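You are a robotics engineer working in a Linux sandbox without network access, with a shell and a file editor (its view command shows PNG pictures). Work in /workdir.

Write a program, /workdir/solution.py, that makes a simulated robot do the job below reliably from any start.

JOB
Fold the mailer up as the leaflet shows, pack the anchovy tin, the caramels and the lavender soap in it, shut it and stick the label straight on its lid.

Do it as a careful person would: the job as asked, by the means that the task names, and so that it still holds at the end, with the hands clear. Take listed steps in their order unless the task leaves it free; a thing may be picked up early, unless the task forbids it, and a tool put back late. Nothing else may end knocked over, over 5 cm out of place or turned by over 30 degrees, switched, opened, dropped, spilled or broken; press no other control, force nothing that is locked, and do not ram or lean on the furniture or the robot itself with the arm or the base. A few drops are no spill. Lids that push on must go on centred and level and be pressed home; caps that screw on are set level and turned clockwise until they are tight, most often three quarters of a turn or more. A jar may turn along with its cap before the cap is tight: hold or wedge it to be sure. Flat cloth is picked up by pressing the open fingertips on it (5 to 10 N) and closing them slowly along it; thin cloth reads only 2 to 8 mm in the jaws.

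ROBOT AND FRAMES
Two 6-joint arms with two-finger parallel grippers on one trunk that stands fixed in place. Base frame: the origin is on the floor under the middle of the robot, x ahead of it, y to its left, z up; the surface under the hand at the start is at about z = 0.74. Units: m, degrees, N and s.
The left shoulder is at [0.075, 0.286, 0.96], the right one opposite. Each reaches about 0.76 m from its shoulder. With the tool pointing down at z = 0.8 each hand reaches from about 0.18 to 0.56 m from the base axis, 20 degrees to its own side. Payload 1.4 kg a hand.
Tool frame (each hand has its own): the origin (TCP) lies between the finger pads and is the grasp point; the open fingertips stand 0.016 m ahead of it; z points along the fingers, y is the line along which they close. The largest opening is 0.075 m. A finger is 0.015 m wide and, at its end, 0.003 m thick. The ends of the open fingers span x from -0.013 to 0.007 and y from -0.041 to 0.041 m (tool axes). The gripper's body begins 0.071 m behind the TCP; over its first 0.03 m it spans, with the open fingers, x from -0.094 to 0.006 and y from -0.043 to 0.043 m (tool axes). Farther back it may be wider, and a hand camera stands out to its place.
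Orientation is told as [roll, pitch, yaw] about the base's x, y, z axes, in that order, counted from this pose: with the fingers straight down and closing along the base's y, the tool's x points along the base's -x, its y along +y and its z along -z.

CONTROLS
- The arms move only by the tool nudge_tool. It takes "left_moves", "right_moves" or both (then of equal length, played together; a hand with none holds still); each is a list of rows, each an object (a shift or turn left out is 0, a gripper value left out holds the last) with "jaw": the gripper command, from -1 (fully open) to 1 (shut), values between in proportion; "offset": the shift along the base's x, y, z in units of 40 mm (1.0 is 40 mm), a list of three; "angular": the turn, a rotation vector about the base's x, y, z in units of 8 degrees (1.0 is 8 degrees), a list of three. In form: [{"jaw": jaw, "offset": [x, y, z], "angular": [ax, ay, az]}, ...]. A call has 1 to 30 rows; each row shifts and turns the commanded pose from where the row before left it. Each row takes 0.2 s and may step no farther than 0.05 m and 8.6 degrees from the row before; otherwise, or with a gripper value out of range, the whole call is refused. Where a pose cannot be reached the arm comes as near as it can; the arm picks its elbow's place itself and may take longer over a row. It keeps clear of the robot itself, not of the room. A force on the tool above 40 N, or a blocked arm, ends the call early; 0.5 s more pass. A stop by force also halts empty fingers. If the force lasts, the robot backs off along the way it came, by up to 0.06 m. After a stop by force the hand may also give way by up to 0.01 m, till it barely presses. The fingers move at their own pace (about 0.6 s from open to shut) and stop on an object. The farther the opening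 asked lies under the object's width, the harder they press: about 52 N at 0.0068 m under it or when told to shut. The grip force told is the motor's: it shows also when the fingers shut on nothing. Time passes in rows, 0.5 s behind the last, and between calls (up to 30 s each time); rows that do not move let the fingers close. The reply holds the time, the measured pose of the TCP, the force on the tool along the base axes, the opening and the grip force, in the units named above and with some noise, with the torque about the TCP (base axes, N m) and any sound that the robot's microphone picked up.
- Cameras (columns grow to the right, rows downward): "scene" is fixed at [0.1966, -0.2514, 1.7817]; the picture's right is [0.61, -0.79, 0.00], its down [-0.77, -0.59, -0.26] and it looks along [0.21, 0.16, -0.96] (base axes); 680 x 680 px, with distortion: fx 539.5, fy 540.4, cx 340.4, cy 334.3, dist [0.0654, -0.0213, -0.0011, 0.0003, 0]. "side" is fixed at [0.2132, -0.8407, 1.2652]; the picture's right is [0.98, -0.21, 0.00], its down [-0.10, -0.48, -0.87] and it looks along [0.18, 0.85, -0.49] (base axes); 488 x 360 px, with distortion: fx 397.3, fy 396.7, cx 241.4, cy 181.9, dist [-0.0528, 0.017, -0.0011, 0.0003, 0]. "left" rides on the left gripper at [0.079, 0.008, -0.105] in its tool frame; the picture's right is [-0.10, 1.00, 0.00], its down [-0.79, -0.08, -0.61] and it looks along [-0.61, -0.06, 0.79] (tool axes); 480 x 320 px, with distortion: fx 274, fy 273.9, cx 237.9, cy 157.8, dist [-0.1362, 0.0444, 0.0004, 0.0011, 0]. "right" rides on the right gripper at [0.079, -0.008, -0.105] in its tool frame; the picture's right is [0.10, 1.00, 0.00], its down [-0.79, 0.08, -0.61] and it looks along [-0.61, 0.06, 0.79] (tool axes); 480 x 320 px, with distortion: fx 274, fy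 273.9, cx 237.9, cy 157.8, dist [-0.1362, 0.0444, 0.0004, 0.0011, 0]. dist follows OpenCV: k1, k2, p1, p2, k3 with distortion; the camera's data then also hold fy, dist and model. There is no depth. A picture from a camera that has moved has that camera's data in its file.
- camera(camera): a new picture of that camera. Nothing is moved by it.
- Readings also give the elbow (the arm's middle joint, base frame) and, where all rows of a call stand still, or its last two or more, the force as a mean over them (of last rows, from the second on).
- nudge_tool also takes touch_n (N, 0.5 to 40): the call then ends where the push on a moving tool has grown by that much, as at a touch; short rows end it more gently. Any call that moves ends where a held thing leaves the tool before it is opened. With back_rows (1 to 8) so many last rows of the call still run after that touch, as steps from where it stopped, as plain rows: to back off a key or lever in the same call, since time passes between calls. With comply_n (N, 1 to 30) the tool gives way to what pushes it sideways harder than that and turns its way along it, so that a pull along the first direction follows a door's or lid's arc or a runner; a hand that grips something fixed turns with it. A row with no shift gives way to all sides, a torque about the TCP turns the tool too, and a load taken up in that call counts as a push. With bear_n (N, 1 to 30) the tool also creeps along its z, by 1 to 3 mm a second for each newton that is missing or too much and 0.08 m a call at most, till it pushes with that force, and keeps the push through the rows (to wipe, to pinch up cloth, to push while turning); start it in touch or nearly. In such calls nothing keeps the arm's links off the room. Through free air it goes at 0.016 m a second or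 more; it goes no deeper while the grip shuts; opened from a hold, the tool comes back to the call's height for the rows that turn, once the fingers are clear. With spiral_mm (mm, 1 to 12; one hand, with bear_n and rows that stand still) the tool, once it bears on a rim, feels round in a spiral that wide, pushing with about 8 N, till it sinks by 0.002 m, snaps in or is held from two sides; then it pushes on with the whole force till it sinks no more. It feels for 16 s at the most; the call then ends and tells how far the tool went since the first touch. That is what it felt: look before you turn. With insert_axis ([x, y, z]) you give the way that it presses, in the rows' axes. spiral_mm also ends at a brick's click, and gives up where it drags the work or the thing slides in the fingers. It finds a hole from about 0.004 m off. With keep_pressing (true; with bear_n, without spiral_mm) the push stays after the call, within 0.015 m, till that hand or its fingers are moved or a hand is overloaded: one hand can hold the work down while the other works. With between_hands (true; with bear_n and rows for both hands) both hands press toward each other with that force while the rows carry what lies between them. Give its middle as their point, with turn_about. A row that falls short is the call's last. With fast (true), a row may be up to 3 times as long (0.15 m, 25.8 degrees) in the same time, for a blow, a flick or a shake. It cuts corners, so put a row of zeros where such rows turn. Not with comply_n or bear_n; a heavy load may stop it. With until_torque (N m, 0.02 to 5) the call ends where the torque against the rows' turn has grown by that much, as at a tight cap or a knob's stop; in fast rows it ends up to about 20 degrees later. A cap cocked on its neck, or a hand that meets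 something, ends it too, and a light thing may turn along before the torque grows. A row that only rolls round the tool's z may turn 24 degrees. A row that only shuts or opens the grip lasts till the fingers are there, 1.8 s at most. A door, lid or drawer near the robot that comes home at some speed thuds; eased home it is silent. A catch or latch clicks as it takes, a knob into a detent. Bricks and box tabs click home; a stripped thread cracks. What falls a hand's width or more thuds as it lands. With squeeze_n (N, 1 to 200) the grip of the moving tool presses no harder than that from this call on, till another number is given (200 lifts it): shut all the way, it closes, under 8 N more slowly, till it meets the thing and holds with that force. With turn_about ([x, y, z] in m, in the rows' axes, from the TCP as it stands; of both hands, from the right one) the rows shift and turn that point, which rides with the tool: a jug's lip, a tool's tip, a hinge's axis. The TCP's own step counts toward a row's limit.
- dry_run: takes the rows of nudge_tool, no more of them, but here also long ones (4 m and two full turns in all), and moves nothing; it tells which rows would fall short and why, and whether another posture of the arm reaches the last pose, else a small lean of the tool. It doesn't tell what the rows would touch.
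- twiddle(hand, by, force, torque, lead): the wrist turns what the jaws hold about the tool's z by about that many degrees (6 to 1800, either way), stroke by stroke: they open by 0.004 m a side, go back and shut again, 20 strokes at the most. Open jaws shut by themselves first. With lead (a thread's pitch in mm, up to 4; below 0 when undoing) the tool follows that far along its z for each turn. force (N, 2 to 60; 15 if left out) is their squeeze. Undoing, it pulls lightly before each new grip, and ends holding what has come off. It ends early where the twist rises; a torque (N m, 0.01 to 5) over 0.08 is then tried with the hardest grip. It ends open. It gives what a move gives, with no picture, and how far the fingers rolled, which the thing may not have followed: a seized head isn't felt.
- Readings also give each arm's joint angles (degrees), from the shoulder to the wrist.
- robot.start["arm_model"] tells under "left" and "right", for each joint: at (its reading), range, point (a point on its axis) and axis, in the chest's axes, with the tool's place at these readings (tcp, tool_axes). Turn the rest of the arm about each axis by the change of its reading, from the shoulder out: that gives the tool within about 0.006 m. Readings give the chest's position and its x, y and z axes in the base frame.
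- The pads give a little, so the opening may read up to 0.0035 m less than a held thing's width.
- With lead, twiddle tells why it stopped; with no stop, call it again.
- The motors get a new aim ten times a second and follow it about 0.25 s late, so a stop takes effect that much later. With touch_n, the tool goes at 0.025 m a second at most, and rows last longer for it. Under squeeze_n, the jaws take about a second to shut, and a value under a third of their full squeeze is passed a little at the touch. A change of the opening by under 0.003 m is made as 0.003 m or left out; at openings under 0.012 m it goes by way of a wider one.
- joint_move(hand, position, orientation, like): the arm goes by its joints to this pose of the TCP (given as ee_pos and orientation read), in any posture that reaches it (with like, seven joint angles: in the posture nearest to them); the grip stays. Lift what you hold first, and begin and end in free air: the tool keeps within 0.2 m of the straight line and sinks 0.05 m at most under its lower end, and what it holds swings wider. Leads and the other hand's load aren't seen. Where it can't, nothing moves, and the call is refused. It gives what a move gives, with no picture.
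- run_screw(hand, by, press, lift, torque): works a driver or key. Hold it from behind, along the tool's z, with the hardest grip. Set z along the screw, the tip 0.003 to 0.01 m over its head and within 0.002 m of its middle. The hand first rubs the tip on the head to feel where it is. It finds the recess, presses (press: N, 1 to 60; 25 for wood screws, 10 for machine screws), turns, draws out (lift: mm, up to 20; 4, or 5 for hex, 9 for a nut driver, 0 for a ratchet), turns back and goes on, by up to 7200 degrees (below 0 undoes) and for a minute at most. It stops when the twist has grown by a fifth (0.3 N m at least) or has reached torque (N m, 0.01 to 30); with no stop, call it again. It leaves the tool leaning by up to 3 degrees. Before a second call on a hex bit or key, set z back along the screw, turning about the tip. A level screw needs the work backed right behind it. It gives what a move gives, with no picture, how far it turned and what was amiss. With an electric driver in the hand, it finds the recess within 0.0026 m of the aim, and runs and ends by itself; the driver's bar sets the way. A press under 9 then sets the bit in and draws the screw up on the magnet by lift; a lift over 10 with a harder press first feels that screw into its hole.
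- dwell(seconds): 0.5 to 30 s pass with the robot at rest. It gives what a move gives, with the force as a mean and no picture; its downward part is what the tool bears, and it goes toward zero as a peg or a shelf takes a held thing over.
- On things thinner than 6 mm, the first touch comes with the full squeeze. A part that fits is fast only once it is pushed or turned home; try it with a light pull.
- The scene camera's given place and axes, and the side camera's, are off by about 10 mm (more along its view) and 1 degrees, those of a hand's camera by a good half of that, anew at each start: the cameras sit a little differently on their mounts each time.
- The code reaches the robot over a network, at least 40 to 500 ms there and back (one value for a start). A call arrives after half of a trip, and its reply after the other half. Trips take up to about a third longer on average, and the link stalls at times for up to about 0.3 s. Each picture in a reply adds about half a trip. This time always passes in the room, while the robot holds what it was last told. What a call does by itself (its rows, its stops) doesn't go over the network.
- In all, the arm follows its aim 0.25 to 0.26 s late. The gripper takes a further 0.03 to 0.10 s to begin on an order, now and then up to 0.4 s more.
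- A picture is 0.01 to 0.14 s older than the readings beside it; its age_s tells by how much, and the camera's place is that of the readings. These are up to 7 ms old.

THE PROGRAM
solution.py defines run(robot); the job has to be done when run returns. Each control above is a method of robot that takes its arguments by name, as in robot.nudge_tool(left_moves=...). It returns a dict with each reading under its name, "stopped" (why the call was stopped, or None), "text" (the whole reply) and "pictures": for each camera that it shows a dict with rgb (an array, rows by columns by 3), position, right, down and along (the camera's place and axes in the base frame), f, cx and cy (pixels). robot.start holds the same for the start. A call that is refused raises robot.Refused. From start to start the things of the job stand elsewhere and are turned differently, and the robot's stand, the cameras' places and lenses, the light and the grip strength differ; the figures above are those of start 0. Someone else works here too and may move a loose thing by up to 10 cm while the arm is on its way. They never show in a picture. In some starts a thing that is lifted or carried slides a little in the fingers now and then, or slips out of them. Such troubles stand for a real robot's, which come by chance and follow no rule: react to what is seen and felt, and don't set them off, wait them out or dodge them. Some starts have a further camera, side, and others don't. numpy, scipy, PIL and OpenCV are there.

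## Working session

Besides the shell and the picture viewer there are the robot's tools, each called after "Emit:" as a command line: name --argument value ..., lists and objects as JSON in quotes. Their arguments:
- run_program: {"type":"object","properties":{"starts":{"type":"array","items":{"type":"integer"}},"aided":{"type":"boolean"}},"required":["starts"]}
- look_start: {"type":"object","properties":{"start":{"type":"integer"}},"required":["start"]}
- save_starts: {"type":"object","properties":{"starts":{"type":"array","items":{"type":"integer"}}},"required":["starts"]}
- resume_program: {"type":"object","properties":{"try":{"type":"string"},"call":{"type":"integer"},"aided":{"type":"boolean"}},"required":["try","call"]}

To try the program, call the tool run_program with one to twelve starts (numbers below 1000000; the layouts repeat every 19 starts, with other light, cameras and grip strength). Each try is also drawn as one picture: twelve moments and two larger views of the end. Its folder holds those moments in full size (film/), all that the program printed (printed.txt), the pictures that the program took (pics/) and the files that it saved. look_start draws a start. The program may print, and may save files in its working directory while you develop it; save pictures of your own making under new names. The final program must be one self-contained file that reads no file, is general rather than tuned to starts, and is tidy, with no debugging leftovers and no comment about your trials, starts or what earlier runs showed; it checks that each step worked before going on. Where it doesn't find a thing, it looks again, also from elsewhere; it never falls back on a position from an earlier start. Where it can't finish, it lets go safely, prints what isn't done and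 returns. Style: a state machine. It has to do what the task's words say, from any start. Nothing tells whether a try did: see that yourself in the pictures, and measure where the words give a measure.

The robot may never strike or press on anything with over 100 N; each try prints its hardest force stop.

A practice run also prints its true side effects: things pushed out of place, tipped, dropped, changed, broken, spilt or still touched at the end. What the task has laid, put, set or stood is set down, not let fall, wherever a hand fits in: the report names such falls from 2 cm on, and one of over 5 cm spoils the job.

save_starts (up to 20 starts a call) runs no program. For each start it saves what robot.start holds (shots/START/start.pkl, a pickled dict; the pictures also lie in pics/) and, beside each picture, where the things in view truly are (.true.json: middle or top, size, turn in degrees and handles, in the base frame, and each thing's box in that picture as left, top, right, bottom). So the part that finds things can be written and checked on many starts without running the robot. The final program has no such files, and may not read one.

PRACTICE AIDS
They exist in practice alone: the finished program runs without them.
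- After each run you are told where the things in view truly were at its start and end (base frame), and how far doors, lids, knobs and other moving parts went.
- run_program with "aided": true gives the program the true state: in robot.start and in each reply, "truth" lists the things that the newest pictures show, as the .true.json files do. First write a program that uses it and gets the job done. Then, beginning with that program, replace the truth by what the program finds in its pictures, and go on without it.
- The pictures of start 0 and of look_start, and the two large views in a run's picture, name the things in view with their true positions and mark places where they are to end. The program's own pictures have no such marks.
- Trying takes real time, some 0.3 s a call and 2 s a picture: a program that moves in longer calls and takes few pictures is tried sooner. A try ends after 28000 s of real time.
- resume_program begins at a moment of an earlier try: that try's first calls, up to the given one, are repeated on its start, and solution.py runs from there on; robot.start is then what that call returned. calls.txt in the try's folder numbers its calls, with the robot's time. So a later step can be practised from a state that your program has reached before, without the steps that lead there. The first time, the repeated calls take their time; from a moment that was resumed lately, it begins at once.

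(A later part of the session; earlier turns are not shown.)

View /tmp/v.png

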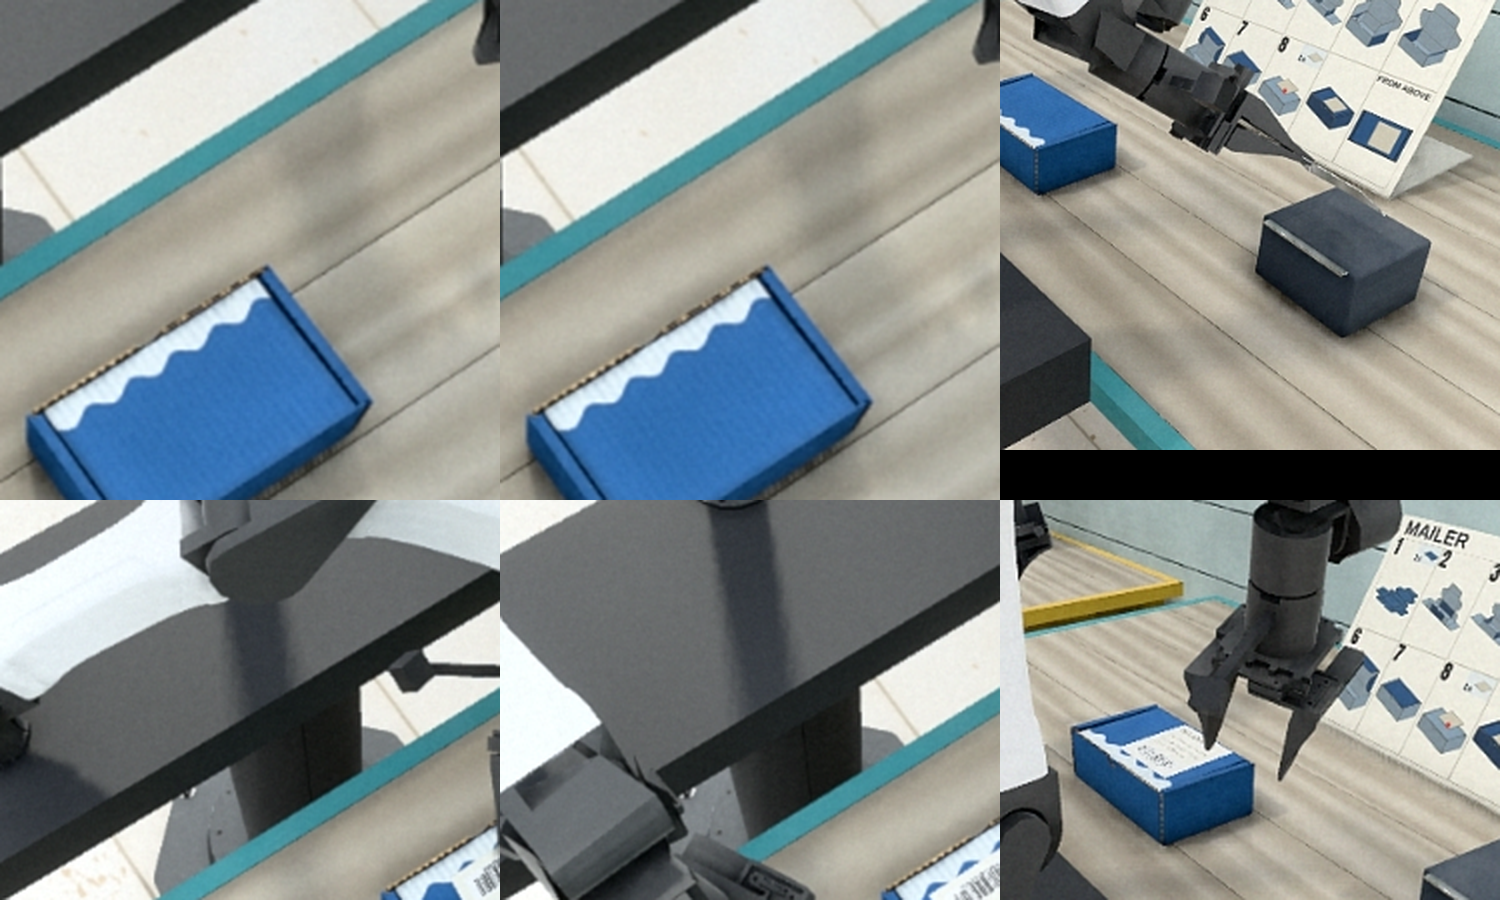

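```bash
cd /workdir; cat src/e_fold.py
```

```text
# ---------------------------------------------------------------- folding

def pad(R, facing, opening=0.075):
    """The inner corner of that fingertip whose pad faces the given way."""
    return SPINE - np.array([0, opening / 2, 0]) * np.sign(R[:, 1] @ facing)


def behind_edge(T, edge, R, tip, depth):
    """The tool pose in which a finger lies against an edge of the panel T and reaches behind it."""
    along = R[:, 2] - max(0.0, R[:, 2] @ T[:3, 2]) * T[:3, 2]
    return tip_at(place(T, edge) + depth * unit(along), R, tip)


FLANK = np.array([-0.016, 0, 0.004])  # a point on the fingers' slanting edge
PALM = np.array([0.005, 0, -0.071])  # the edge of the gripper's body, between the fingers


class Folder(Worker):
    """The moves that fold the mailer up. The hand that is named works; the other holds."""

    def __init__(self, hands):
        super().__init__(hands)
        self.locked, self.folds, self.holder = set(), {}, None

    def hold(self, hand, x, y, R, force=20.0, height=0.1, raised=0.0):
        """Press the mailer down with the shut fingers, at a spot that may be raised by so much till then."""
        self.approach(hand, tip_at([x, y, 0.015 + raised], R), height, SHUT)
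        self.holder = hand
        self.go(hand, tip_at([x, y, CARD], R), step=0.005, push=-3 * UP)
        self.press(hand, -force * UP)

    @staticmethod
    def on_side(hand, x, twist):
        """The pose in which the shut fingers lie on top of a finished side."""
        return tip_at([x, SIDE[hand] * 0.092, 0.067], rz(-SIDE[hand] * twist) @ sided(hand, 90, 0, -43), FLANK)

    def hold_side(self, hand, twist=8.0, x=-0.004):
        """Hold the mailer down by a side: on the flat strip, or on the top once it is rolled."""
        if hand not in self.locked:
            return self.hold(hand, -0.008, SIDE[hand] * 0.142, sided(hand, 30, 4, -33), 22)
        self.approach(hand, shifted(self.on_side(hand, x, twist), 0.013 * UP), 0.10, SHUT)
        self.hands[hand].contact, self.holder = FLANK, hand
        self.go(hand, self.on_side(hand, x, twist), step=0.004, push=-2 * UP)
        self.press(hand, -20 * UP, 10)

    def let_go(self, hand, height=0.1):
        """Ease the push, lift the fingers off, and draw them back along their length if their tips were pressing."""
        arm = self.hands[hand]
        self.press(hand, -2 * UP, 4)
        if arm.contact is FLANK:
            self.hands.go(hand, shifted(arm.goal, 0.03 * UP), step=0.008)
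            arm.contact = TIP
            return
        here = arm.pose
        back = -here[:3, 2] / max(0.5, -here[2, 2])
        self.hands.go(hand, shifted(here, 0.012 * UP), step=0.006)
        self.hands.go(hand, shifted(here, 0.012 * UP + (height - 0.012) * back))

    def reach_edge(self, hand, edge, inward, R, force):
        """Set an open finger on the table beside a flat panel and push its pad against the cut edge.

        Gives the height at which the fingertip reads there.
        """
        arm = self.hands[hand]
        arm.contact = tip = pad(R, inward)
        for down in (3.0, 4.5, 6.0):
            self.go(hand, tip_at(edge - 0.011 * inward + 0.008 * UP, R, tip), step=0.008, rest=1, free=True)
            self.go(hand, tip_at(edge - 0.008 * inward, R, tip), step=0.003, push=-3 * UP, rest=1)
            ground = np.clip(place(arm.pose, tip)[2] - TABLE, -0.004, 0.005)
            self.trace("down", hand, tip)
            self.go(hand, tip_at(edge + ground * UP, R, tip), step=0.002, push=(2 + down / 2) * inward - down * UP)
            self.press(hand, force * inward - down * UP)
            self.trace("edge", hand, tip)
            if place(arm.pose, tip)[2] - TABLE < ground + 0.0006:
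                break
            self.press(hand, -1.0 * UP)
        self.press(hand, force * inward + 0.5 * UP)
        return ground

    def swing(self, hand, crease, goal, station, force=0.0, most=10.0, step=6.0, gain=150.0, rows=3):
        """Turn a crease to an angle; station(angle) gives the pose, the way the panel moves and a further push.

        The push that the crease needs is found on the way, from how far the fingertip trails, and is given
        back; None tells that the finger has slipped off the edge against which it pushed.
        """
        arm, start = self.hands[hand], self.angles[crease]
        marks = np.linspace(start, goal, int(abs(goal - start) / step) + 2)
        for last, mark in zip(marks, marks[1:]):
            poses, normals, pushes = zip(*[station(a) for a in np.linspace(last, mark, rows + 1)[1:]])
            self.angles[crease] = mark
            for _ in range(3):
                self.follow({hand: poses}, pushes={hand: [p + force * n for p, n in zip(pushes, normals)]})
                miss = (place(arm.goal, arm.contact) - place(arm.pose, arm.contact)) @ self.box[:3, :3]
                self.trace(f"swing {mark:.0f} force {force:.1f}", hand, arm.contact)
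                if length(pushes[-1]) > 5 and miss @ unit(pushes[-1]) < -0.022:
                    return None
                lag = miss @ normals[-1]
                spent, force = force >= most, np.clip(force + gain * lag, 0.0, most)
                if lag < 0.006 or spent or not gain:
                    break
                poses, normals, pushes = poses[-1:] * 2, normals[-1:] * 2, pushes[-1:] * 2
        return force

    def set_crease(self, hand, crease, station, force, seconds=8.0):
        """Hold a fold till it has set, and ease it back to where it will rest."""
        fold = self.folds[crease] = self.angles[crease]
        self.hands.call("dwell", seconds=seconds)
        self.trace("held", hand, self.hands[hand].contact)
        rest = 0.62 * (fold - 5)
        angles = np.linspace(fold, rest - 4, int((fold - rest) / 6) + 2)[1:]
        poses, normals, _ = zip(*[station(a) for a in angles])
        self.angles[crease] = rest
        self.follow({hand: poses}, pushes={hand: [n * force * max(0.0, (a - rest) / (fold - rest) - 0.3) for a, n in zip(angles, normals)]})

    def pry(self, hand, crease, station, lift, step):
        """Lift a flat panel by the grip of a pad on its cut edge, so far that it stays a little raised."""
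        self.swing(hand, crease, step / 2, station, 0.5, gain=0, rows=7)
        if self.swing(hand, crease, lift, station, 2.0, gain=0, step=2 * step, rows=7) is None:
            station(1.0)
            self.angles[crease] = 1.0
        else:
            self.hands.call("dwell", seconds=3)
            self.swing(hand, crease, 10, station, 0.0, gain=0, step=2 * step, rows=5)

    def leave(self, hand, away, distance=0.04):
        """Move off a panel, and back along the fingers."""
        arm = self.hands[hand]
        off = shifted(arm.goal, self.box[:3, :3] @ away)
        self.hands.go(hand, off, shifted(off, -distance * off[:3, 2]), step=0.015)
        arm.contact = TIP

    # ------------------------------------------------------------ front and back

    def crease_walls(self, hand):
        """Crease the back wall by lifting all that lies before it, and the front wall on the way down."""
        s, helper = SIDE[hand], OTHER[hand]
        edge, ground = np.array([-0.1208, s * 0.036, 0.0]), 0.0

        def lifted(a):
            return inverse(folded({"back": a})["back"])

        def prying(a):
            T, R = lifted(a), sided(hand, -97, 5, -15)
            return tip_at(place(T, edge) + ground * UP, R, pad(R, AHEAD)), T[:3, 2], 8 * T[:3, 0]

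        def resting(a):
            T, R = lifted(a), sided(hand, -92, 24, -24)
            return behind_edge(T, edge, R, pad(R, AHEAD), 0.018), T[:3, 2], T[:3, 0] * np.interp(a, [20, 50], [2.5, 0])

        def on_floor(a):
            return tip_at(place(lifted(a), [0.015, -s * 0.02, CARD + 0.001]), sided(helper, np.interp(a, [10, 35], [-20, -65]), 0, -32))

        bent = self.angles["back"]
        self.approach(hand, shifted(prying(0)[0] if bent < 5 else resting(bent)[0], [-0.012 - 0.0003 * bent, 0, 0.03]), 0.06, OPEN)
        self.hold(helper, 0.092, -s * 0.02, sided(helper, -72, -5, -40), 20, 0.08, 0.0008 * bent * (self.sight.root == "floor"))
        self.sight.root = "back"
        for lift in (38, 42, 44):
            if self.angles["back"] < 5:
                self.angles["back"] = 0.0
                ground = self.reach_edge(hand, edge, AHEAD, prying(0)[0][:3, :3], 8)
                self.pry(hand, "back", prying, lift, 7)
                self.leave(hand, -0.012 * AHEAD, 0.0)
                self.check({("back",): (0, 24)})
        self.expect(self.angles["back"] >= 5, "the front edge of the blank didn't come up")
        first = self.angles["back"] = max(self.angles["back"] - 1, 7)
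        self.go(hand, shifted(resting(first)[0], [-0.02, 0, 0]), step=0.01, rest=1, free=True)
        self.hands[hand].contact = pad(resting(first)[0][:3, :3], AHEAD)
        self.go(hand, resting(first)[0], step=0.004, push=resting(first)[2])
        self.press(helper, -14 * UP)
        force = self.swing(hand, "back", 72, resting, 1.0, most=3, step=8, gain=50, rows=4)
        self.set_crease(hand, "back", resting, force, 6)

        rest = self.angles["back"]
        self.let_go(helper, 0.06)
        self.go(helper, shifted(on_floor(rest), 0.02 * UP), on_floor(rest), step=0.015, rest=1)
        down = np.linspace(rest, 7, 12)
        self.follow({helper: [on_floor(a) for a in down], hand: [resting(a - 1)[0] for a in down]})
        self.trace("tipped", hand, self.hands[hand].contact)
        self.sight.root, self.angles["front"] = "floor", 20.0
        station = self.front_station(hand, 0.036, 3.0, 0.075)
        pose, normal, push = station(20)
        self.follow({helper: line(on_floor(7), on_floor(0), 0.0012), hand: [pose] * 5}, pushes={helper: -22 * UP, hand: push + 2 * normal})
        self.trace("pressed", hand, self.hands[hand].contact)
        self.swing(hand, "front", 40, station, 2.5, most=8, step=5, gain=150)
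        self.press(helper, -15 * UP)
        force = self.swing(hand, "front", 70, station, 2.5, most=5, step=8, gain=100)
        self.set_crease(hand, "front", station, force, 5)
        self.leave(hand, -0.008 * AHEAD, 0.03)
        self.let_go(helper, 0.08)

    @staticmethod
    def front_station(hand, y, along, opening):
        def station(a):
            T = folded({"front": a})["front"]
            R = sided(hand, np.interp(a, [70, 150], [-92, -102]), np.interp(a, [60, 110, 150], [24, 12, 17]), -22)
            edge = [np.interp(a, [110, 150], [-0.1208, -0.114]), SIDE[hand] * y, 0]
            return behind_edge(T, edge, R, pad(R, AHEAD, opening), 0.015), T[:3, 2], T[:3, 0] * np.interp(a, [25, 55], [along, 0])
        return station

    def overfold_front(self, hand, fold):
        """Push the front wall far over, so that it springs back to upright."""
        helper, station = OTHER[hand], self.front_station(hand, 0.06, 1.5, 0.04)
        self.hold(helper, 0.018, SIDE[helper] * 0.083, sided(helper, 90, 5, -40), 18)
        self.approach(hand, shifted(station(self.angles["front"])[0], [-0.012, 0, 0]), 0.09, jaws_at(0.04))
        self.hands[hand].contact = pad(station(0)[0][:3, :3], AHEAD, 0.04)
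        force = self.swing(hand, "front", fold, station, 1.0, most=5, step=10, gain=100)
        self.set_crease(hand, "front", station, force)
        self.leave(hand, -0.012 * AHEAD)
        self.let_go(helper, 0.08)

    def overfold_back(self, hand, fold):
        """Push the back wall over by a wing of the lid, and farther on by the foot of the lid."""
        s, helper = SIDE[hand], OTHER[hand]

        def station(a):
            T = folded({**self.angles, "back": a})["lid"]
            R = sided(hand, 30, np.interp(a, [45, 80], [16, 3]), np.interp(a, [60, 110], [-58, -45]))
            return behind_edge(T, [0.185, s * 0.14, 0], R, SPINE, np.interp(a, [35, 60, 102, 130], [0.016, 0.025, 0.03, 0.08])), T[:3, 2], np.zeros(3)

        if fold < 110:
            self.hold(helper, -0.025, -s * 0.045, sided(helper, -90, 16, -28), 15)
        else:
            self.hold_side(helper)
        self.approach(hand, shifted(station(self.angles["back"] - 6)[0], s * 0.045 * LEFT), 0.05, SHUT)
        self.go(hand, station(self.angles["back"] - 6)[0], step=0.015, rest=1, free=True)
        self.trace("behind", hand, SPINE)
        self.hands[hand].contact = SPINE
        force = self.swing(hand, "back", fold, station, 0.5, most=5, step=8, gain=80)
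        self.set_crease(hand, "back", station, force)
        self.go(hand, tip_at(place(station(self.angles["back"] - 6)[0], TIP) + s * 0.05 * LEFT, sided(hand, 30, 16, -50)))
        self.hands[hand].contact = TIP
        self.let_go(helper, 0.08)

    # ------------------------------------------------------------ ears

    def fold_ear(self, hand, end, fold):
        """Push an ear round low down, where the push hardly moves its wall."""
        s, ear, helper = SIDE[hand], f"{hand} {end} ear", OTHER[hand]
        x, swings = {"front": (-0.075, [(58, 20, -13), (60, 16, -18), (50, 16, -17)]),
                     "back": (0.075, [(40, -12, -30), (52, 12, -31), (62, 20, -29)])}[end]

        def station(a):
            T = folded({**self.angles, ear: a})[ear]
            R = sided(hand, *[np.interp(a, [0, 70, 145], k) for k in zip(*swings)])
            return tip_at(place(T, [x, s * 0.138, -0.005]), R), T[:3, 2], np.zeros(3)

        self.hold_side(helper)
        self.approach(hand, shifted(station(self.angles[ear] - 18)[0], [0, 0.04 * s, 0.02]), 0.05, SHUT)
        self.go(hand, station(self.angles[ear] - 18)[0], step=0.012, rest=1, free=True)
        force = self.swing(hand, ear, fold, station, 0.7, most=3, step=10, gain=80)
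        self.set_crease(hand, ear, station, min(force, 1.2))
        self.leave(hand, -0.012 * station(self.angles[ear])[1], 0.08)
        self.let_go(helper)

    # ------------------------------------------------------------ sides

    def bend_side(self, hand, outer, roll):
        """Take a side strip to be bent so; gives the pose of its inner wall."""
        self.angles.update({hand + " outer": outer, hand + " top": roll / 2, hand + " inner": roll / 2})
        return folded(self.angles)[hand + " inner"]

    def strip_end(self, hand):
        """How high the end of a side strip stands."""
        return place(folded(self.angles)[hand + " inner"], [0, SIDE[hand] * 0.227, 0])[2]

    def pry_side(self, hand):
        """Lift the end of a flat strip by its cut edge, far enough for it to stay a little raised."""
        s, ground = SIDE[hand], 0.0
        edge, inward, R = np.array([-0.014, s * 0.227, 0.0]), -s * LEFT, sided(hand, 4, 21, -5)

        def prying(a):
            end = place(self.bend_side(hand, 1, 2 * a), edge)
            chord = unit(np.array([edge[0], s * 0.0983, 0]) - end)
            return tip_at(end + ground * UP, R, pad(R, inward)), s * np.cross(chord, AHEAD), chord * np.interp(a, [15, 25], [9, 7])

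        self.approach(hand, shifted(prying(0)[0], -0.012 * inward + 0.03 * UP), 0.06, OPEN)
        ground = self.reach_edge(hand, edge, inward, R, 9)
        self.angles[hand + " inner"] = 0.0
        self.pry(hand, hand + " inner", prying, 22, 4.5)
        self.leave(hand, -0.015 * inward, 0.0)
        self.check({(hand + " top", hand + " inner"): (0, 22)})

    def raise_side(self, hand):
        """Get a finger under the raised end of a strip, pinch it, and crease its outer wall."""
        s, arm, helper = SIDE[hand], self.hands[hand], OTHER[hand]
        edge, inward, opening = np.array([-0.005, s * 0.227, 0.0]), -s * LEFT, 0.05

        def under(k):
            T = self.bend_side(hand, outer + k * (18 - outer), roll + k * (24 - roll))
            R = sided(hand, 0, 15, np.interp(k, [0, 1], [-32, -42]))
            depth = min(0.03, (place(T, edge)[2] - 0.003) / -R[2, 2])
            return behind_edge(T, edge, R, pad(R, inward, opening), depth), T[:3, 2], -s * T[:3, 1]

        def pinched(*bends):
            T = self.bend_side(hand, *bends)
            return tip_at(place(T, [-0.002, s * 0.197, CARD / 2]), T[:3, :3] @ rx(-s * 90) @ aim(0, 20, 0))

        self.hold(helper, 0.025, -s * 0.032, sided(helper, -99, 22, -27), 24)
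        for _ in range(3):
            if self.strip_end(hand) < 0.011:
                self.pry_side(hand)
        self.expect(self.strip_end(hand) >= 0.011, f"the end of the {hand} strip didn't come up")
        outer, roll = self.angles[hand + " outer"], self.angles[hand + " top"] + self.angles[hand + " inner"]
        first = under(0)[0]
        if length(place(self.box @ first, TIP) - arm.tip) > 0.07:
            self.approach(hand, shifted(first, -0.025 * inward + 0.02 * UP), 0.06, jaws_at(opening))
        self.go(hand, shifted(first, -0.025 * inward + 0.002 * UP), step=0.01, jaw=jaws_at(opening), rest=1, free=True)
        arm.contact = pad(first[:3, :3], inward, opening)
        self.go(hand, first, step=0.005, push=1.5 * inward)
        self.trace("under", hand, arm.contact)
        for k in (0.33, 0.66, 1.0):
            pose, normal, push = under(k)
            self.go(hand, pose, step=0.006, push=push + 1.2 * normal)
        arm.contact = TIP
        self.go(hand, pinched(25, 27), step=0.004, jaw=SHUT, squeeze_n=20, rest=4)
        self.trace(f"pinched {arm.opening}", hand)
        for stops in (np.linspace((25, 27), (55, 16), 8), np.linspace((55, 16), (86, 8), 8)):
            self.follow({hand: [pinched(*a) for a in stops[1:]]}, pushes={hand: 1.5 * inward})
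        self.hands.call("dwell", seconds=6)
        self.trace("held", hand)
        self.follow({hand: [pinched(*a) for a in np.linspace((86, 8), (50, 16), 8)[1:]]})
        self.hands.grip(hand, jaws_at(0.03), squeeze_n=200)
        self.leave(hand, np.zeros(3), 0.05)
        self.let_go(helper)

    def draw_ears(self, hand, twist):
        """Lay the fingers across the top edges of the ears and draw them to the middle: that pulls their walls upright.

        Walls that lean out put their ears in the way of the sides.
        """
        s, R = SIDE[hand], rz(-SIDE[hand] * twist) @ sided(hand, 90, 0, -46)
        # For each stroke: the push, and its stops as the place ahead and up, the opening and the roll toward the back.
        strokes = [(8, [(-0.046, 0.063, 0.0, 0), (-0.029, 0.059, 0.0, 0)]),
                   (18, [(0.006, 0.065, 0.074, 2), (0.001, 0.058, 0.046, 5), (0.001, 0.057, 0.046, -2)])]

        def over(x, z, _, roll):
            return tip_at([x, s * 0.101, z], ry(roll) @ R, FLANK)

        for force, stops in strokes[int(self.angles["front"] > 87):]:
            above, jaw = shifted(over(*stops[0]), 0.012 * UP), jaws_at(stops[0][2])
            if self.hands[hand].contact is FLANK:
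                self.go(hand, frame(0.012 * UP) @ inverse(self.box) @ self.hands[hand].goal, step=0.004)
                self.go(hand, above, step=0.01, jaw=jaw, rest=2, free=True)
            else:
                self.approach(hand, above, 0.10, jaw)
            self.hands[hand].contact, self.holder = FLANK, hand
            self.go(hand, over(*stops[0]), step=0.004, push=-2 * UP)
            self.press(hand, -0.7 * force * UP)
            for last, stop in zip(stops, stops[1:]):
                path = np.linspace(last, stop, 11 if last is stops[0] else 3)[1:]
                self.follow({hand: [over(*k) for k in path]}, {hand: jaws_at(path[:, 2])}, {hand: -force * UP}, rest=2)
                self.trace("drawn", hand, FLANK)
        self.angles.update(front=87.0, back=86.0)
        self.let_go(hand)

    def roll_side(self, hand, twist):
        """One open finger turns the inner wall over and down while the other backs the outer wall; then they pinch the side."""
        s, helper = SIDE[hand], OTHER[hand]
        # For each stop: the place of each fingertip outward and up (mm), the push outward and up (N), their place ahead and their lean.
        stops = [[172, 64, 211, 25, 0, 0, -8, 24], [150, 76, 189, 37, -0.7, 0.3, -8, 24], [122, 85, 161, 46, -1.2, 0.1, -8, 24],
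                 [92, 85, 131, 46, -2.2, -1.2, -8, 24], [85, 76, 118, 44, -3, -6, -8, 24], [81, 66, 108, 42, -4, -10, -8, 24],
                 [77, 55, 103, 38, -3, -10, -8, 26], [74, 43, 103, 34, -1, -6, -6, 28], [75, 31, 103, 30, 0, -3, 4, 34]]

        def station(stop):
            lead, trail = np.array([[stop[6], s * stop[0], stop[1]], [stop[6], s * stop[2], stop[3]]]) / 1000
            R = rx(-s * np.degrees(np.arctan2(stop[1] - stop[3], stop[2] - stop[0]))) @ aim(0, stop[7], 0)
            return tip_at((lead + trail) / 2, R), jaws_at(min(0.075, length(lead - trail))), [0, s * stop[4], stop[5]]

        if helper not in self.locked:
            self.draw_ears(helper, twist)
        self.hold_side(helper, twist)
        first = station(stops[0])[0]
        self.approach(hand, shifted(first, [0, s * 0.035, 0.02]), 0.05, OPEN)
        self.go(hand, first, rest=1, free=True)
        self.hands.heard = ""
        for last, stop in zip(stops, stops[1:]):
            poses, jaws, pushes = zip(*[station(k) for k in np.linspace(last, stop, 5)[1:]])
            self.follow({hand: poses}, {hand: jaws}, {hand: pushes}, squeeze_n=200)
            self.trace(f"rolled {stop[:4]} {self.hands[hand].opening}", hand)
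        self.bend_side(hand, 90, 180)
        for squeeze in (10, 15):
            if hand not in self.locked:
                self.lock_side(hand, squeeze)
        self.hands.grip(hand, jaws_at(0.03), squeeze_n=200)
        self.go(hand, station(stops[6])[0], station(stops[3])[0], station(stops[2])[0], step=0.012, jaw=jaws_at(0.04))
        self.let_go(helper)
        if hand not in self.locked:
            self.angles.update({hand + " outer": 52.0, hand + " top": 34.0, hand + " inner": 70.0})

    def lock_side(self, hand, squeeze):
        """Tilt the hand that pinches a side till its palm presses on the top, and the tabs click into their slots.

        A firm pinch brings the tabs over the slots, a light one keeps them there, and the open jaws let them slide home.
        """
        s, arm, helper = SIDE[hand], self.hands[hand], OTHER[hand]
        inward, hold = -s * LEFT, self.hands[helper].push

        def over(z, roll):
            return tip_at([-0.028, s * 0.094, z], rx(s * roll) @ aim(0, 48, 0), PALM)

        self.go(hand, shifted(over(0.081, 0), 0.01 * inward), step=0.004, jaw=jaws_at(0.038), push=-UP, squeeze_n=200)
        arm.contact = PALM
        self.go(hand, over(0.081, 0), step=0.002, jaw=SHUT, squeeze_n=30, rest=6)
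        self.trace(f"pinched {arm.opening}", hand, PALM)
        self.hands.grip(hand, jaws_at(0.016), squeeze_n=200)
        self.go(hand, over(0.080, 4), step=0.002, jaw=SHUT, squeeze_n=squeeze, rest=7)
        self.trace(f"pinched {arm.opening}", hand, PALM)
        try:
            for force in (10, 17, 24):
                self.go(hand, over(0.075, 5), step=0.002, push=force * (0.1 * inward - UP), rest=3)
                self.trace(f"pressed {force} {arm.opening} {arm.force}", hand, PALM)
                if "click" in self.hands.heard:
                    break
            self.go(hand, over(0.074, 9), step=0.002, push=14 * (0.15 * inward - UP), rest=1)
            for force in (14, 20, 26, 31, 35):
                self.go(hand, over(0.073, 9), step=0.002, push=force * (0.1 * inward - UP), rest=4, jaw=jaws_at(0.016), squeeze_n=200)
                self.trace(f"pressed {force} {arm.opening} {arm.force}", hand, PALM)
                if "click" in self.hands.heard and force > 22:
                    break
        except Overload:
            self.hands.press(helper, hold)
        if "click" in self.hands.heard:
            self.lock(hand)
        self.press(hand, -2 * UP, 6)
        arm.contact = TIP

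    def lock(self, side):
        """A side that is locked holds its ears and the front and back walls square."""
        self.locked.add(side)
        self.square |= {"front", "back"} | {f"{side} {part}" for part in ("outer", "top", "inner", "front ear", "back ear")}
        self.angles.update(dict.fromkeys(self.square, 90.0))
```

```bash
cd /workdir; cat src/f_pack.py src/h_plan.py
```

```text
# ---------------------------------------------------------------- the goods

GRASP = tip_at([-0.003, 0, 0.006], aim(0, 28, 0))  # the tool in the frame of a thing that it holds


def rim(name):
    """Points round a good, in its own frame."""
    corners = rectangle(*GOODS[name]["size"][:2])
    return np.c_[np.vstack([corners, (corners + np.roll(corners, 1, 0)) / 2]), [0.009] * 8]


class Packer(Folder):
    """The moves that carry the goods."""

    def __init__(self, hands):
        super().__init__(hands)
        self.carried, self.stowed = None, set()

    def find_good(self, name, stirred=0.002):
        self.take_views()
        if not self.locate(name, stirred):
            self.seek([name])

    def near_good(self, name, tool):
        """Travel to a pose in a good's frame, and make sure there that it has stayed."""
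        hand, aimed = GOODS[name]["hand"], self.sight.pose(name) @ tool
        self.travel(hand, aimed, 0.09, OPEN)
        self.take_views([hand, "scene"])
        if not self.locate(name, 0.002) or length((self.sight.pose(name) @ tool - aimed)[:3, 3]) > 0.015:
            raise Moved(f"the {name} has moved")

    def grasps(self, name, poses):
        """For poses of a good, the better of the two ways to take it, in its own frame, and the room that this leaves."""
        router, ways = self.router(GOODS[name]["hand"], OPEN, but=[name]), np.array([GRASP, frame(R=rz(180)) @ GRASP])
        rooms = np.array([np.minimum(router.room(poses @ way), router.room(poses @ shifted(way, 0.07 * UP))) for way in ways])
        return ways[rooms.argmax(0)], rooms.max(0)

    def places(self, name, turned=False):
        """Places on the table where a good could lie and be taken, and how much room it would have on a straight way there."""
        here, s = self.sight.pose(name), SIDE[GOODS[name]["hand"]]
        spots = plane(0.2, 0.6, 0.0, 0.64, TABLE, 0.025).reshape(-1, 3) * [1, s, 1]
        spots = spots[np.all([spots @ normal > offset + 0.06 for normal, offset in self.edges + [(AHEAD, 0.1)]], 0)]
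        outward = np.degrees(np.arctan2(spots[:, 1] - s * 0.3, spots[:, 0] - 0.06))
        poses = np.array([frame(spot, rz(yaw) if turned else here[:3, :3]) for spot, yaw in zip(spots, outward)])
        slabs = self.solids(name) + [Slab(self.box @ T, PANELS[panel][3], CARD) for panel, T in self.panels().items()]
        points = np.linspace(place(here, rim(name)), place(poses, rim(name)), 12)
        rooms = np.min([np.minimum(slab.distance(points), slab.distance(points - 0.008 * UP)).min(-1) for slab in slabs], 0)
        fit = (rooms[-1] > 0.03) & (self.grasps(name, poses)[1] > 0.018)
        return poses[fit], rooms[1:, fit].min(0) - min(rooms[0, 0] - 0.002, 0.008)

    def drag(self, name, to):
        """Slide a good along the table, with the fingertips pressed on its top."""
        hand, top = GOODS[name]["hand"], GOODS[name]["size"][2] * UP
        here, router = self.sight.pose(name), self.router(hand, SHUT, but=[name])
        outward = np.degrees(np.arctan2(here[1, 3] - SIDE[hand] * 0.3, here[0, 3] - 0.06))
        axes = [rz(outward + yaw) @ aim(roll, lean, 0) for roll in (0, 70, -70) for yaw in (0, -25, 25, -70, 70) for lean in (25, 35, 12, 48, 0, -15)]
        points = np.vstack([np.linspace(here[:3, 3], to, 6), here[:3, 3] + 0.05 * UP, to + 0.03 * UP]) + top
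        R = max(axes, key=lambda R: min(0.02, router.room([tip_at(p, R) for p in points]).min()))
        self.near_good(name, inverse(here) @ tip_at(here[:3, 3] + top + 0.025 * UP, R))
        start = self.sight.pose(name)[:3, 3]
        self.hands.go(hand, tip_at(start + top + 0.01 * UP, R), step=0.006, jaw=SHUT, rest=3, squeeze_n=200)
        self.hands.go(hand, tip_at(start + top, R), step=0.004, push=-4 * UP, rest=1)
        self.take_along([hand], np.array([frame(shift) for shift in np.linspace(0, to - start, int(length(to - start) / 0.01) + 3)]))
        self.trace("dragged", hand)
        self.lift_off([hand])
        self.sight.suppose(name, frame(to, here[:3, :3]), 0.004, 10)
        self.rise(hand, 0.07)
        self.hands.grip(hand, OPEN)
        self.find_good(name)

    def fetch(self, name):
        """Draw a good to where it can be taken, if it can't be where it lies."""
        for _ in range(3):
            here = self.sight.pose(name)
            if self.grasps(name, here[None])[1][0] > 0.008:
                return
            poses, room = self.places(name)
            self.expect(len(poses), f"there is no place to take the {name} from")
            self.drag(name, poses[(length(poses[:, :3, 3] - here[:3, 3]) - 30 * np.minimum(room, 0)).argmin(), :3, 3])

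    def holding(self, name):
        return abs(self.hands[GOODS[name]["hand"]].opening - GOODS[name]["size"][1]) < 0.008

    def pick(self, name):
        hand = GOODS[name]["hand"]
        self.fetch(name)
        grasp = self.grasps(name, self.sight.pose(name)[None])[0][0]
        self.near_good(name, shifted(grasp, 0.035 * UP))
        tool = self.sight.pose(name) @ grasp
        self.hands.go(hand, shifted(tool, 0.022 * UP), tool, step=0.008, rest=1, free=True)
        self.hands.settle(hand)
        self.hands.grip(hand, SHUT, squeeze_n=14)
        self.carried = name
        self.trace(f"gripped {self.hands[hand].opening}", hand)
        self.expect(self.holding(name), f"the {name} isn't in the jaws")
        del self.sight.heights[name]
        self.loads[hand], self.hands.carrying = place(inverse(GRASP), rim(name) * [0.85, 0.75, 1]), True

    def put(self, name, pose, height, lean=0.0):
        """Carry a good at a height and set it down; with a lean, its one long edge comes first."""
        hand, width = GOODS[name]["hand"], GOODS[name]["size"][1]
        tool = pose @ frame(UP * width / 2 * np.sin(np.radians(abs(lean))), rx(lean)) @ GRASP
        self.travel(hand, shifted(tool, 0.008 * UP), height)
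        self.expect(self.holding(name), f"the {name} has slipped out")
        self.hands.settle(hand)
        self.hands.go(hand, tool, step=0.003, push=-1.5 * UP, rest=1)
        self.trace(f"set {self.hands[hand].opening}", hand)
        self.release(hand, width + 0.005)
        self.hands.go(hand, shifted(tool, pose[:3, :3] @ rx(lean) @ (0.025 * UP)), step=0.007)
        self.sight.suppose(name, pose, 0.004, 4)
        self.rise(hand, 0.09)

    def release(self, hand, opening):
        self.hands.carrying = False
        self.loads.pop(hand, None)
        self.hands.grip(hand, jaws_at(min(opening, 0.075)), squeeze_n=200)

    def clear_away(self, name, busy):
        """Move a good away from some points: slide it if there is a free way, else carry it."""
        self.find_good(name)
        for turned in (False, True):
            poses, room = self.places(name, turned)
            apart = length(poses[:, None, :2, 3] - busy[:, :2]).min(1, initial=1.0)
            worth = np.minimum(apart, 0.2) - 0.15 * length(poses[:, :3, 3] - self.sight.pose(name)[:3, 3])
            free = (room > 0) & (apart > 0.11)
            if not turned and free.any():
                return self.drag(name, poses[np.where(free, worth, -1).argmax(), :3, 3])
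        self.expect(len(poses), f"there is no place to put the {name} aside")
        self.pick(name)
        self.put(name, poses[worth.argmax()], 0.035)

    @staticmethod
    def bed(name):
        return frame([0.004, GOODS[name]["bed"], CARD])

    def inside(self, name):
        return name in self.sight.heights and (abs(place(inverse(self.box) @ self.sight.pose(name), rim(name))[:, :2]) < [0.064, 0.096]).all()

    def pack(self, name):
        hand = GOODS[name]["hand"]
        if hand not in self.loads:
            self.find_good(name)
        if not self.inside(name):
            if hand not in self.loads:
                self.pick(name)
            self.approach(hand, self.bed(name) @ shifted(GRASP, 0.085 * UP), 0.095)
            self.put(name, self.box @ self.bed(name), 0.0, GOODS[name]["lean"])
            self.find_good(name, 0.004)
        self.expect(self.inside(name), f"the {name} doesn't lie in the mailer")
        self.stowed.add(name)
        del self.sight.heights[name]


# ---------------------------------------------------------------- making room

COARSE = BALLS[(RADII >= 0.025) | (BALLS[:, 0] == 3) & (BALLS[:, 3] > 0.005) | (BALLS[:, 3] == -0.086) & (abs(BALLS[:, 2]) > 0.02)
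               | (BALLS[:, 1] == -0.1)]
PIVOT = np.array([0.04, 0.0, 0.0])  # the middle of the blank
HOME = on_table(0, 0, 0)
AMPLE, LEAST = 0.022, 0.006


def thinned(points, step=0.012):
    return np.unique(np.round(points / step), axis=0) * step


def apart(poses, pose):
    """How far poses on the table are from one; a turn counts by how far it takes a point 0.15 m out."""
    return np.hypot(length(poses[..., :3, 3] - pose[:3, 3]), 0.15 * length(poses[..., :3, 0] - pose[:3, 0]))


class Puppet:
    """An arm in a rehearsal: it is always where it is told to be."""

    goal, contact, opening, force, push = HOME, TIP, 0.0, np.zeros(3), np.zeros(3)
    pose = property(lambda self: self.goal)
    tip = property(lambda self: place(self.goal, TIP))


class Rehearsal(Hands):
    """Stands in for the hands, and notes where they and the card would go."""

    def __init__(self, worker):
        self.worker, self.arms = worker, {h: Puppet() for h in HANDS}
        self.stops, self.pairs, self.card = {}, [], np.zeros((0, 3))

    def call(self, *_, **__):
        pass

    settle = call

    def grip(self, hand, jaw, **_):
        self[hand].opening = 0.075 * (1 - np.mean(jaw)) / 2

    def follow(self, paths, jaws=None, rest=0, pushes=None, **_):
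        for hand, path in paths.items():
            arm, jaw, push = self[hand], (jaws or {}).get(hand), (pushes or {}).get(hand)
            if jaw is not None:
                self.grip(hand, jaw)
            stops = zip(path, np.broadcast_to(0.0 if push is None else push, (len(path), 3)))
            for arm.goal, push in list(stops)[::-5][::-1]:
                self.stops.setdefault(hand, []).append((arm.goal, place(arm.goal, arm.contact), push, arm.opening))
        if len(self.stops) == 2:
            self.pairs.append([len(self.stops[h]) - 1 for h in HANDS])
        self.card, self.heard = thinned(np.vstack([self.card, place(HOME, self.worker.outline())])), "click"


class Understudy(Closer):
    """Goes through a step without moving or looking, with the mailer at the origin."""

    box = HOME

    def __init__(self, worker):
        self.hands, self.sight = Rehearsal(self), SimpleNamespace(root=worker.sight.root)
        self.angles, self.square, self.locked = dict(worker.angles), set(worker.square), set(worker.locked)
        self.folds, self.loads = {}, {}

    def check(self, *_):
        pass

    expect = take_views = check

    def approach(self, hand, local, height, jaw=None):
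        self.follow({hand: [local]}, {hand: jaw})

    reach = approach

    def pack(self, name):
        for height in (0.0, 0.1):
            self.approach(GOODS[name]["hand"], self.bed(name) @ shifted(GRASP, height * UP), height, jaws_at(0.05))

    def stick_label(self, tilt, lean):
        self.lay_label(lean)
        self.dab_label()


class Planner(Closer):
    """Finds a place at which the arms have room for the next steps, and slides the mailer there."""

    def rehearsals(self, steps):
        """For each step in turn, a rehearsal of each of its ways."""
        worker = self
        for step in steps:
            doubles = [Understudy(worker) for _ in step.ways]
            for worker, way in zip(doubles, step.ways):
                getattr(worker, step.moves)(*way)
            yield [double.hands for double in doubles]

    def card_room(self, points):
        """How far the card keeps from the robot and from the things that are to stay where they are."""
        return np.min([off_robot(self.hands["right"], points)] + [slab.distance(points) for slab in self.solids(*GOODS)], 0).min(-1)

    def margins(self, rehearsal, stations):
        """The least room that a rehearsed step has with the mailer at each station."""
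        if len(stations) > 150:
            return np.concatenate([self.margins(rehearsal, part) for part in np.array_split(stations, len(stations) // 100 + 1)])
        shifts, radii, ordered = stations @ inverse(HOME), COARSE[:, 4], {}
        rooms = [self.card_room(place(shifts, rehearsal.card))]
        rooms += [stations[:, :3, 3] @ normal - offset - 0.03 for normal, offset in self.edges]
        for hand, stops in rehearsal.stops.items():
            arm, (poses, points, pushes, openings) = self.hands[hand], map(np.array, zip(*stops))
            q, points, pushes = arm.posture(shifts[:, None] @ poses), place(shifts, points), pushes @ np.swapaxes(shifts[:, :3, :3], 1, 2)
            _, origins, axes = arm.chain(q)
            led = q - arm.errors[:6] + (np.cross(axes, points[..., None, :] - origins) * pushes[..., None, :]).sum(-1) / STIFFNESS
            balls, ordered[hand] = balls_at(arm, q, openings, COARSE), balls_at(arm, led, openings, COARSE)
            rooms += [np.minimum(arm.slack(q) + 0.004, (arm.room(led) + 4) * 0.003).min(1),
                      (np.minimum(off_robot(arm, ordered[hand]) + 0.004, off_robot(arm, balls) - 0.008) - radii).min((1, 2))]
            rooms += [(slab.distance(balls) - radii).min((1, 2)) for slab in self.solids(*GOODS)]
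            rooms += [np.where(pushes[..., 2] < -0.9, points @ normal - offset + 0.01, 1).min(1) for normal, offset in self.edges]
        if rehearsal.pairs:
            near, (left, right) = COARSE[:, 0] < 2, (ordered[h][:, list(stops)] for h, stops in zip(HANDS, zip(*rehearsal.pairs)))
            rooms += [between(one[:, :, near], radii[near], other, radii).min(1) + 0.002 for one, other in ((left, right), (right, left))]
        return np.min(rooms, 0)

    def best_station(self, steps):
        """Where to do the next steps, and which of them: a lack of room is weighed against sliding the mailer once more."""
        def lacks(stations, count):
            rooms = np.array([np.max([self.margins(way, stations) for way in ways], 0) for ways in rehearsals[:count]])
            return (np.maximum(AMPLE - rooms, 0) / 0.014) ** 2 + 0.5 * apart(stations, on_table(0.38, 0, 0))

        rehearsals = list(self.rehearsals(steps))
        places = [(x, y, yaw) for x in np.arange(0.3, 0.49, 0.02) for y in np.arange(-0.09, 0.25, 0.03) for yaw in range(-24, 49, 8)]
        stations = np.array([self.box] + [on_table(*p) for p in places])
        ahead, stays = np.zeros(len(stations)), 0
        for lack in lacks(stations, len(steps))[::-1]:
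            stays = 1 + stays * (ahead <= ahead.min() + 1)
            ahead = lack + np.minimum(ahead, ahead.min() + 1)
        far = apart(stations, self.box)
        best = (ahead + 2 * far + (far > 1e-4)).argmin()
        near = stations[:1] if best == 0 else np.array([on_table(*np.add(places[best - 1], (x, y, yaw))) for x in np.linspace(-0.01, 0.01, 5)
                                                        for y in np.linspace(-0.02, 0.02, 5) for yaw in (-4, 0, 4)])
        self.trace(f"station for {stays[best]} steps")
        return near[lacks(near, stays[best]).sum(0).argmin()], steps[:stays[best]]

    def way_to(self, station):
        """Poses of the mailer, close together, that lead to a station: by way of a place where it has room to turn."""
        first, last = (np.r_[place(T, PIVOT)[:2], heading(T)] for T in (self.box, station))
        outline, ways = thinned(self.outline()), []
        for swing in {wrap(last[2] - first[2]), (last[2] - first[2]) % 360, (last[2] - first[2]) % -360}:
            end = np.r_[last[:2], first[2] + swing]
            ways += [[first, end]] + [[first, np.r_[spot, first[2]], np.r_[spot, end[2]], end]
                                      for spot in [first[:2], last[:2], *plane(0.3, 0.5, -0.08, 0.21, 0, 0.04).reshape(-1, 3)[:, :2]]]

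        def poses(way):
            stops = [stop for a, b in zip(way, way[1:])
                     for stop in np.linspace(a, b, int(np.ceil(length((b - a) * [1, 1, 0.0035]) / 0.02)) + 1)[1:]]
            return np.array([on_table(*stop) @ frame(-PIVOT) for stop in [first] + stops])

        def worth(path):
            room = np.min([self.card_room(place(path, outline))] + [place(path, PIVOT) @ n - offset - 0.06 for n, offset in self.edges], 0)
            return np.minimum(room - min(room[0] - 0.002, room[-1] - 0.002, AMPLE), 0).sum() - 0.0005 * len(path)

        return max(map(poses, ways), key=worth)

    def handhold(self, hand, to):
        """The local pose in which a hand presses on the mailer to slide it to a pose, and the point of the tool that presses."""
        spot = frame([-0.005, SIDE[hand] * (0.14 if self.angles[hand + " outer"] < 15 else 0.035), CARD])
        if max(self.angles["front"], self.angles["back"]) < 25:
            middle, swing = place(self.box, [0.03, 0, CARD]), wrap(heading(to) - heading(self.box))
            nearer = [0.38, 0.0, middle[2]] - (middle + place(to, [0.03, 0, CARD])) / 2
            spot = inverse(self.box) @ frame(middle + nearer * min(1, 0.045 / length(nearer)), rz(-swing / 2)) @ frame(SIDE[hand] * 0.08 * LEFT)
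        holds = [(self.on_side(hand, -0.005, twist), FLANK, 0.008) for twist in (14, 28, 0, 42, -14) if hand in self.locked]
        holds += [(spot @ tip_at([0, 0, 0], sided(hand, yaw, ahead, leftward)), TIP, 0.003 if holds else 0.015) for leftward in (-25, -38, -15)
                  for ahead in (10, 25, -5) for yaw in (0, 30, -30, -60, 60, -90) if not (self.stowed and holds)]
        poses, points, enough = zip(*holds)
        among, beyond = self.router(hand, SHUT), Router(self.hands, hand, self.solids(*GOODS), 0.0)
        beyond.other = place(to @ inverse(self.box), beyond.other)
        best = np.min([among.room(self.box @ frame(0.012 * UP) @ poses), beyond.room(to @ poses), enough], 0).argmax()
        return poses[best], points[best]

    def slide(self, path, within):
        """Press on the mailer with both hands, take it along some poses, and go on till it is seen to be at the last."""
        holds, start, end = {}, self.box, path[-1]
        for hand in sorted(HANDS, key=lambda h: -SIDE[h] * self.hands[h].tip[1]):
            pose, self.hands[hand].contact = holds[hand] = self.handhold(hand, end)
            self.travel(hand, start @ shifted(pose, 0.015 * UP), 0.05 + pose[2, 3], SHUT)
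        self.look(cameras=["scene", *HANDS])
        if apart(start, self.box) > 0.012:
            raise Moved("the mailer has moved")
        self.follow({h: line(shifted(pose, 0.015 * UP), pose, 0.005) for h, (pose, _) in holds.items()}, pushes=dict.fromkeys(HANDS, -4 * UP), rest=2)
        left = np.inf
        for _ in range(4):
            self.take_along(HANDS, np.array([moved(A, gap(B, A) * k) for A, B in zip([self.box, *path], path) for k in (0.33, 0.67, 1)]) @ inverse(self.box))
            self.sight.suppose("mailer", moved(end, gap(self.box, end) * 0.2))
            if not self.look(0.012, cameras=[c for c in self.sight.cameras if c not in HANDS]) or not within < apart(self.box, end) < left - 0.001:
                break
            path, left = [moved(self.box, gap(end, self.box) / 2), end], apart(self.box, end)
        self.lift_off(HANDS)
        self.expect(self.look(0.006), "the mailer can't be seen")

    def low_points(self, rehearsal, station):
        """Where the card and the hands come near the table in a rehearsed step."""
        shift, points = station @ inverse(HOME), [place(station @ inverse(HOME), rehearsal.card)]
        for hand, stops in rehearsal.stops.items():
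            poses, _, _, openings = map(np.array, zip(*stops))
            balls = balls_at(self.hands[hand], self.hands[hand].posture(shift @ poses), openings)
            points += [(balls + RADII[:, None] * way).reshape(-1, 3) for way in np.vstack([np.eye(3), -np.eye(3)])]
        points = np.vstack(points)
        return thinned(points[points[:, 2] < TABLE + 0.03], 0.008)

    def clear(self, now, later):
        """Move the goods that lie at some points, to where they won't be in the way later either."""
        for name in GOODS:
            if name in self.sight.heights and not self.inside(name) and self.solid(name).distance(now).min() < 0.012:
                self.trace(f"clearing {name}")
                self.clear_away(name, np.vstack([now, later()]))
                self.park(GOODS[name]["hand"])

    def arrange(self, steps, enough):
        """Make room for the first of the steps, unless it has enough. Gives the way to do it that has the most."""
        def busy():
            return np.vstack([self.low_points(max(ways, key=lambda way: min(AMPLE, self.margins(way, station[None])[0])), station)
                              for ways in self.rehearsals(covered) if ways[0].pairs])

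        def rooms():
            return np.minimum([self.margins(way, self.box[None])[0] for way in ways], AMPLE)

        ways, station, covered = next(self.rehearsals(steps)), self.box, steps
        self.trace(f"rooms {rooms() * 1e3}")
        if rooms().max() < enough:
            station, covered = self.best_station(steps)
        if apart(station, self.box) > 0.001:
            path = self.way_to(station)
            self.trace(f"to {station[:2, 3] * 1e3} {heading(station):.0f} in {len(path)}")
            self.clear(place(path, thinned(self.outline())).reshape(-1, 3), busy)
            for stroke in np.array_split(path[1:], (len(path) + 4) // 6):
                self.slide(stroke, 0.004 if apart(stroke[-1], station) < 0.001 else 0.007)
            for _ in range(2):
                if apart(station, self.box) > (0.012 if rooms().max() > LEAST + 0.004 else 0.004):
                    self.slide([station], 0.003)
            for hand in HANDS:
                self.park(hand)
            self.trace(f"rooms {rooms() * 1e3}")
        best = rooms().argmax()
        if ways[best].pairs:
            self.clear(self.low_points(ways[best], self.box), busy)
        return steps[0].ways[best]
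```

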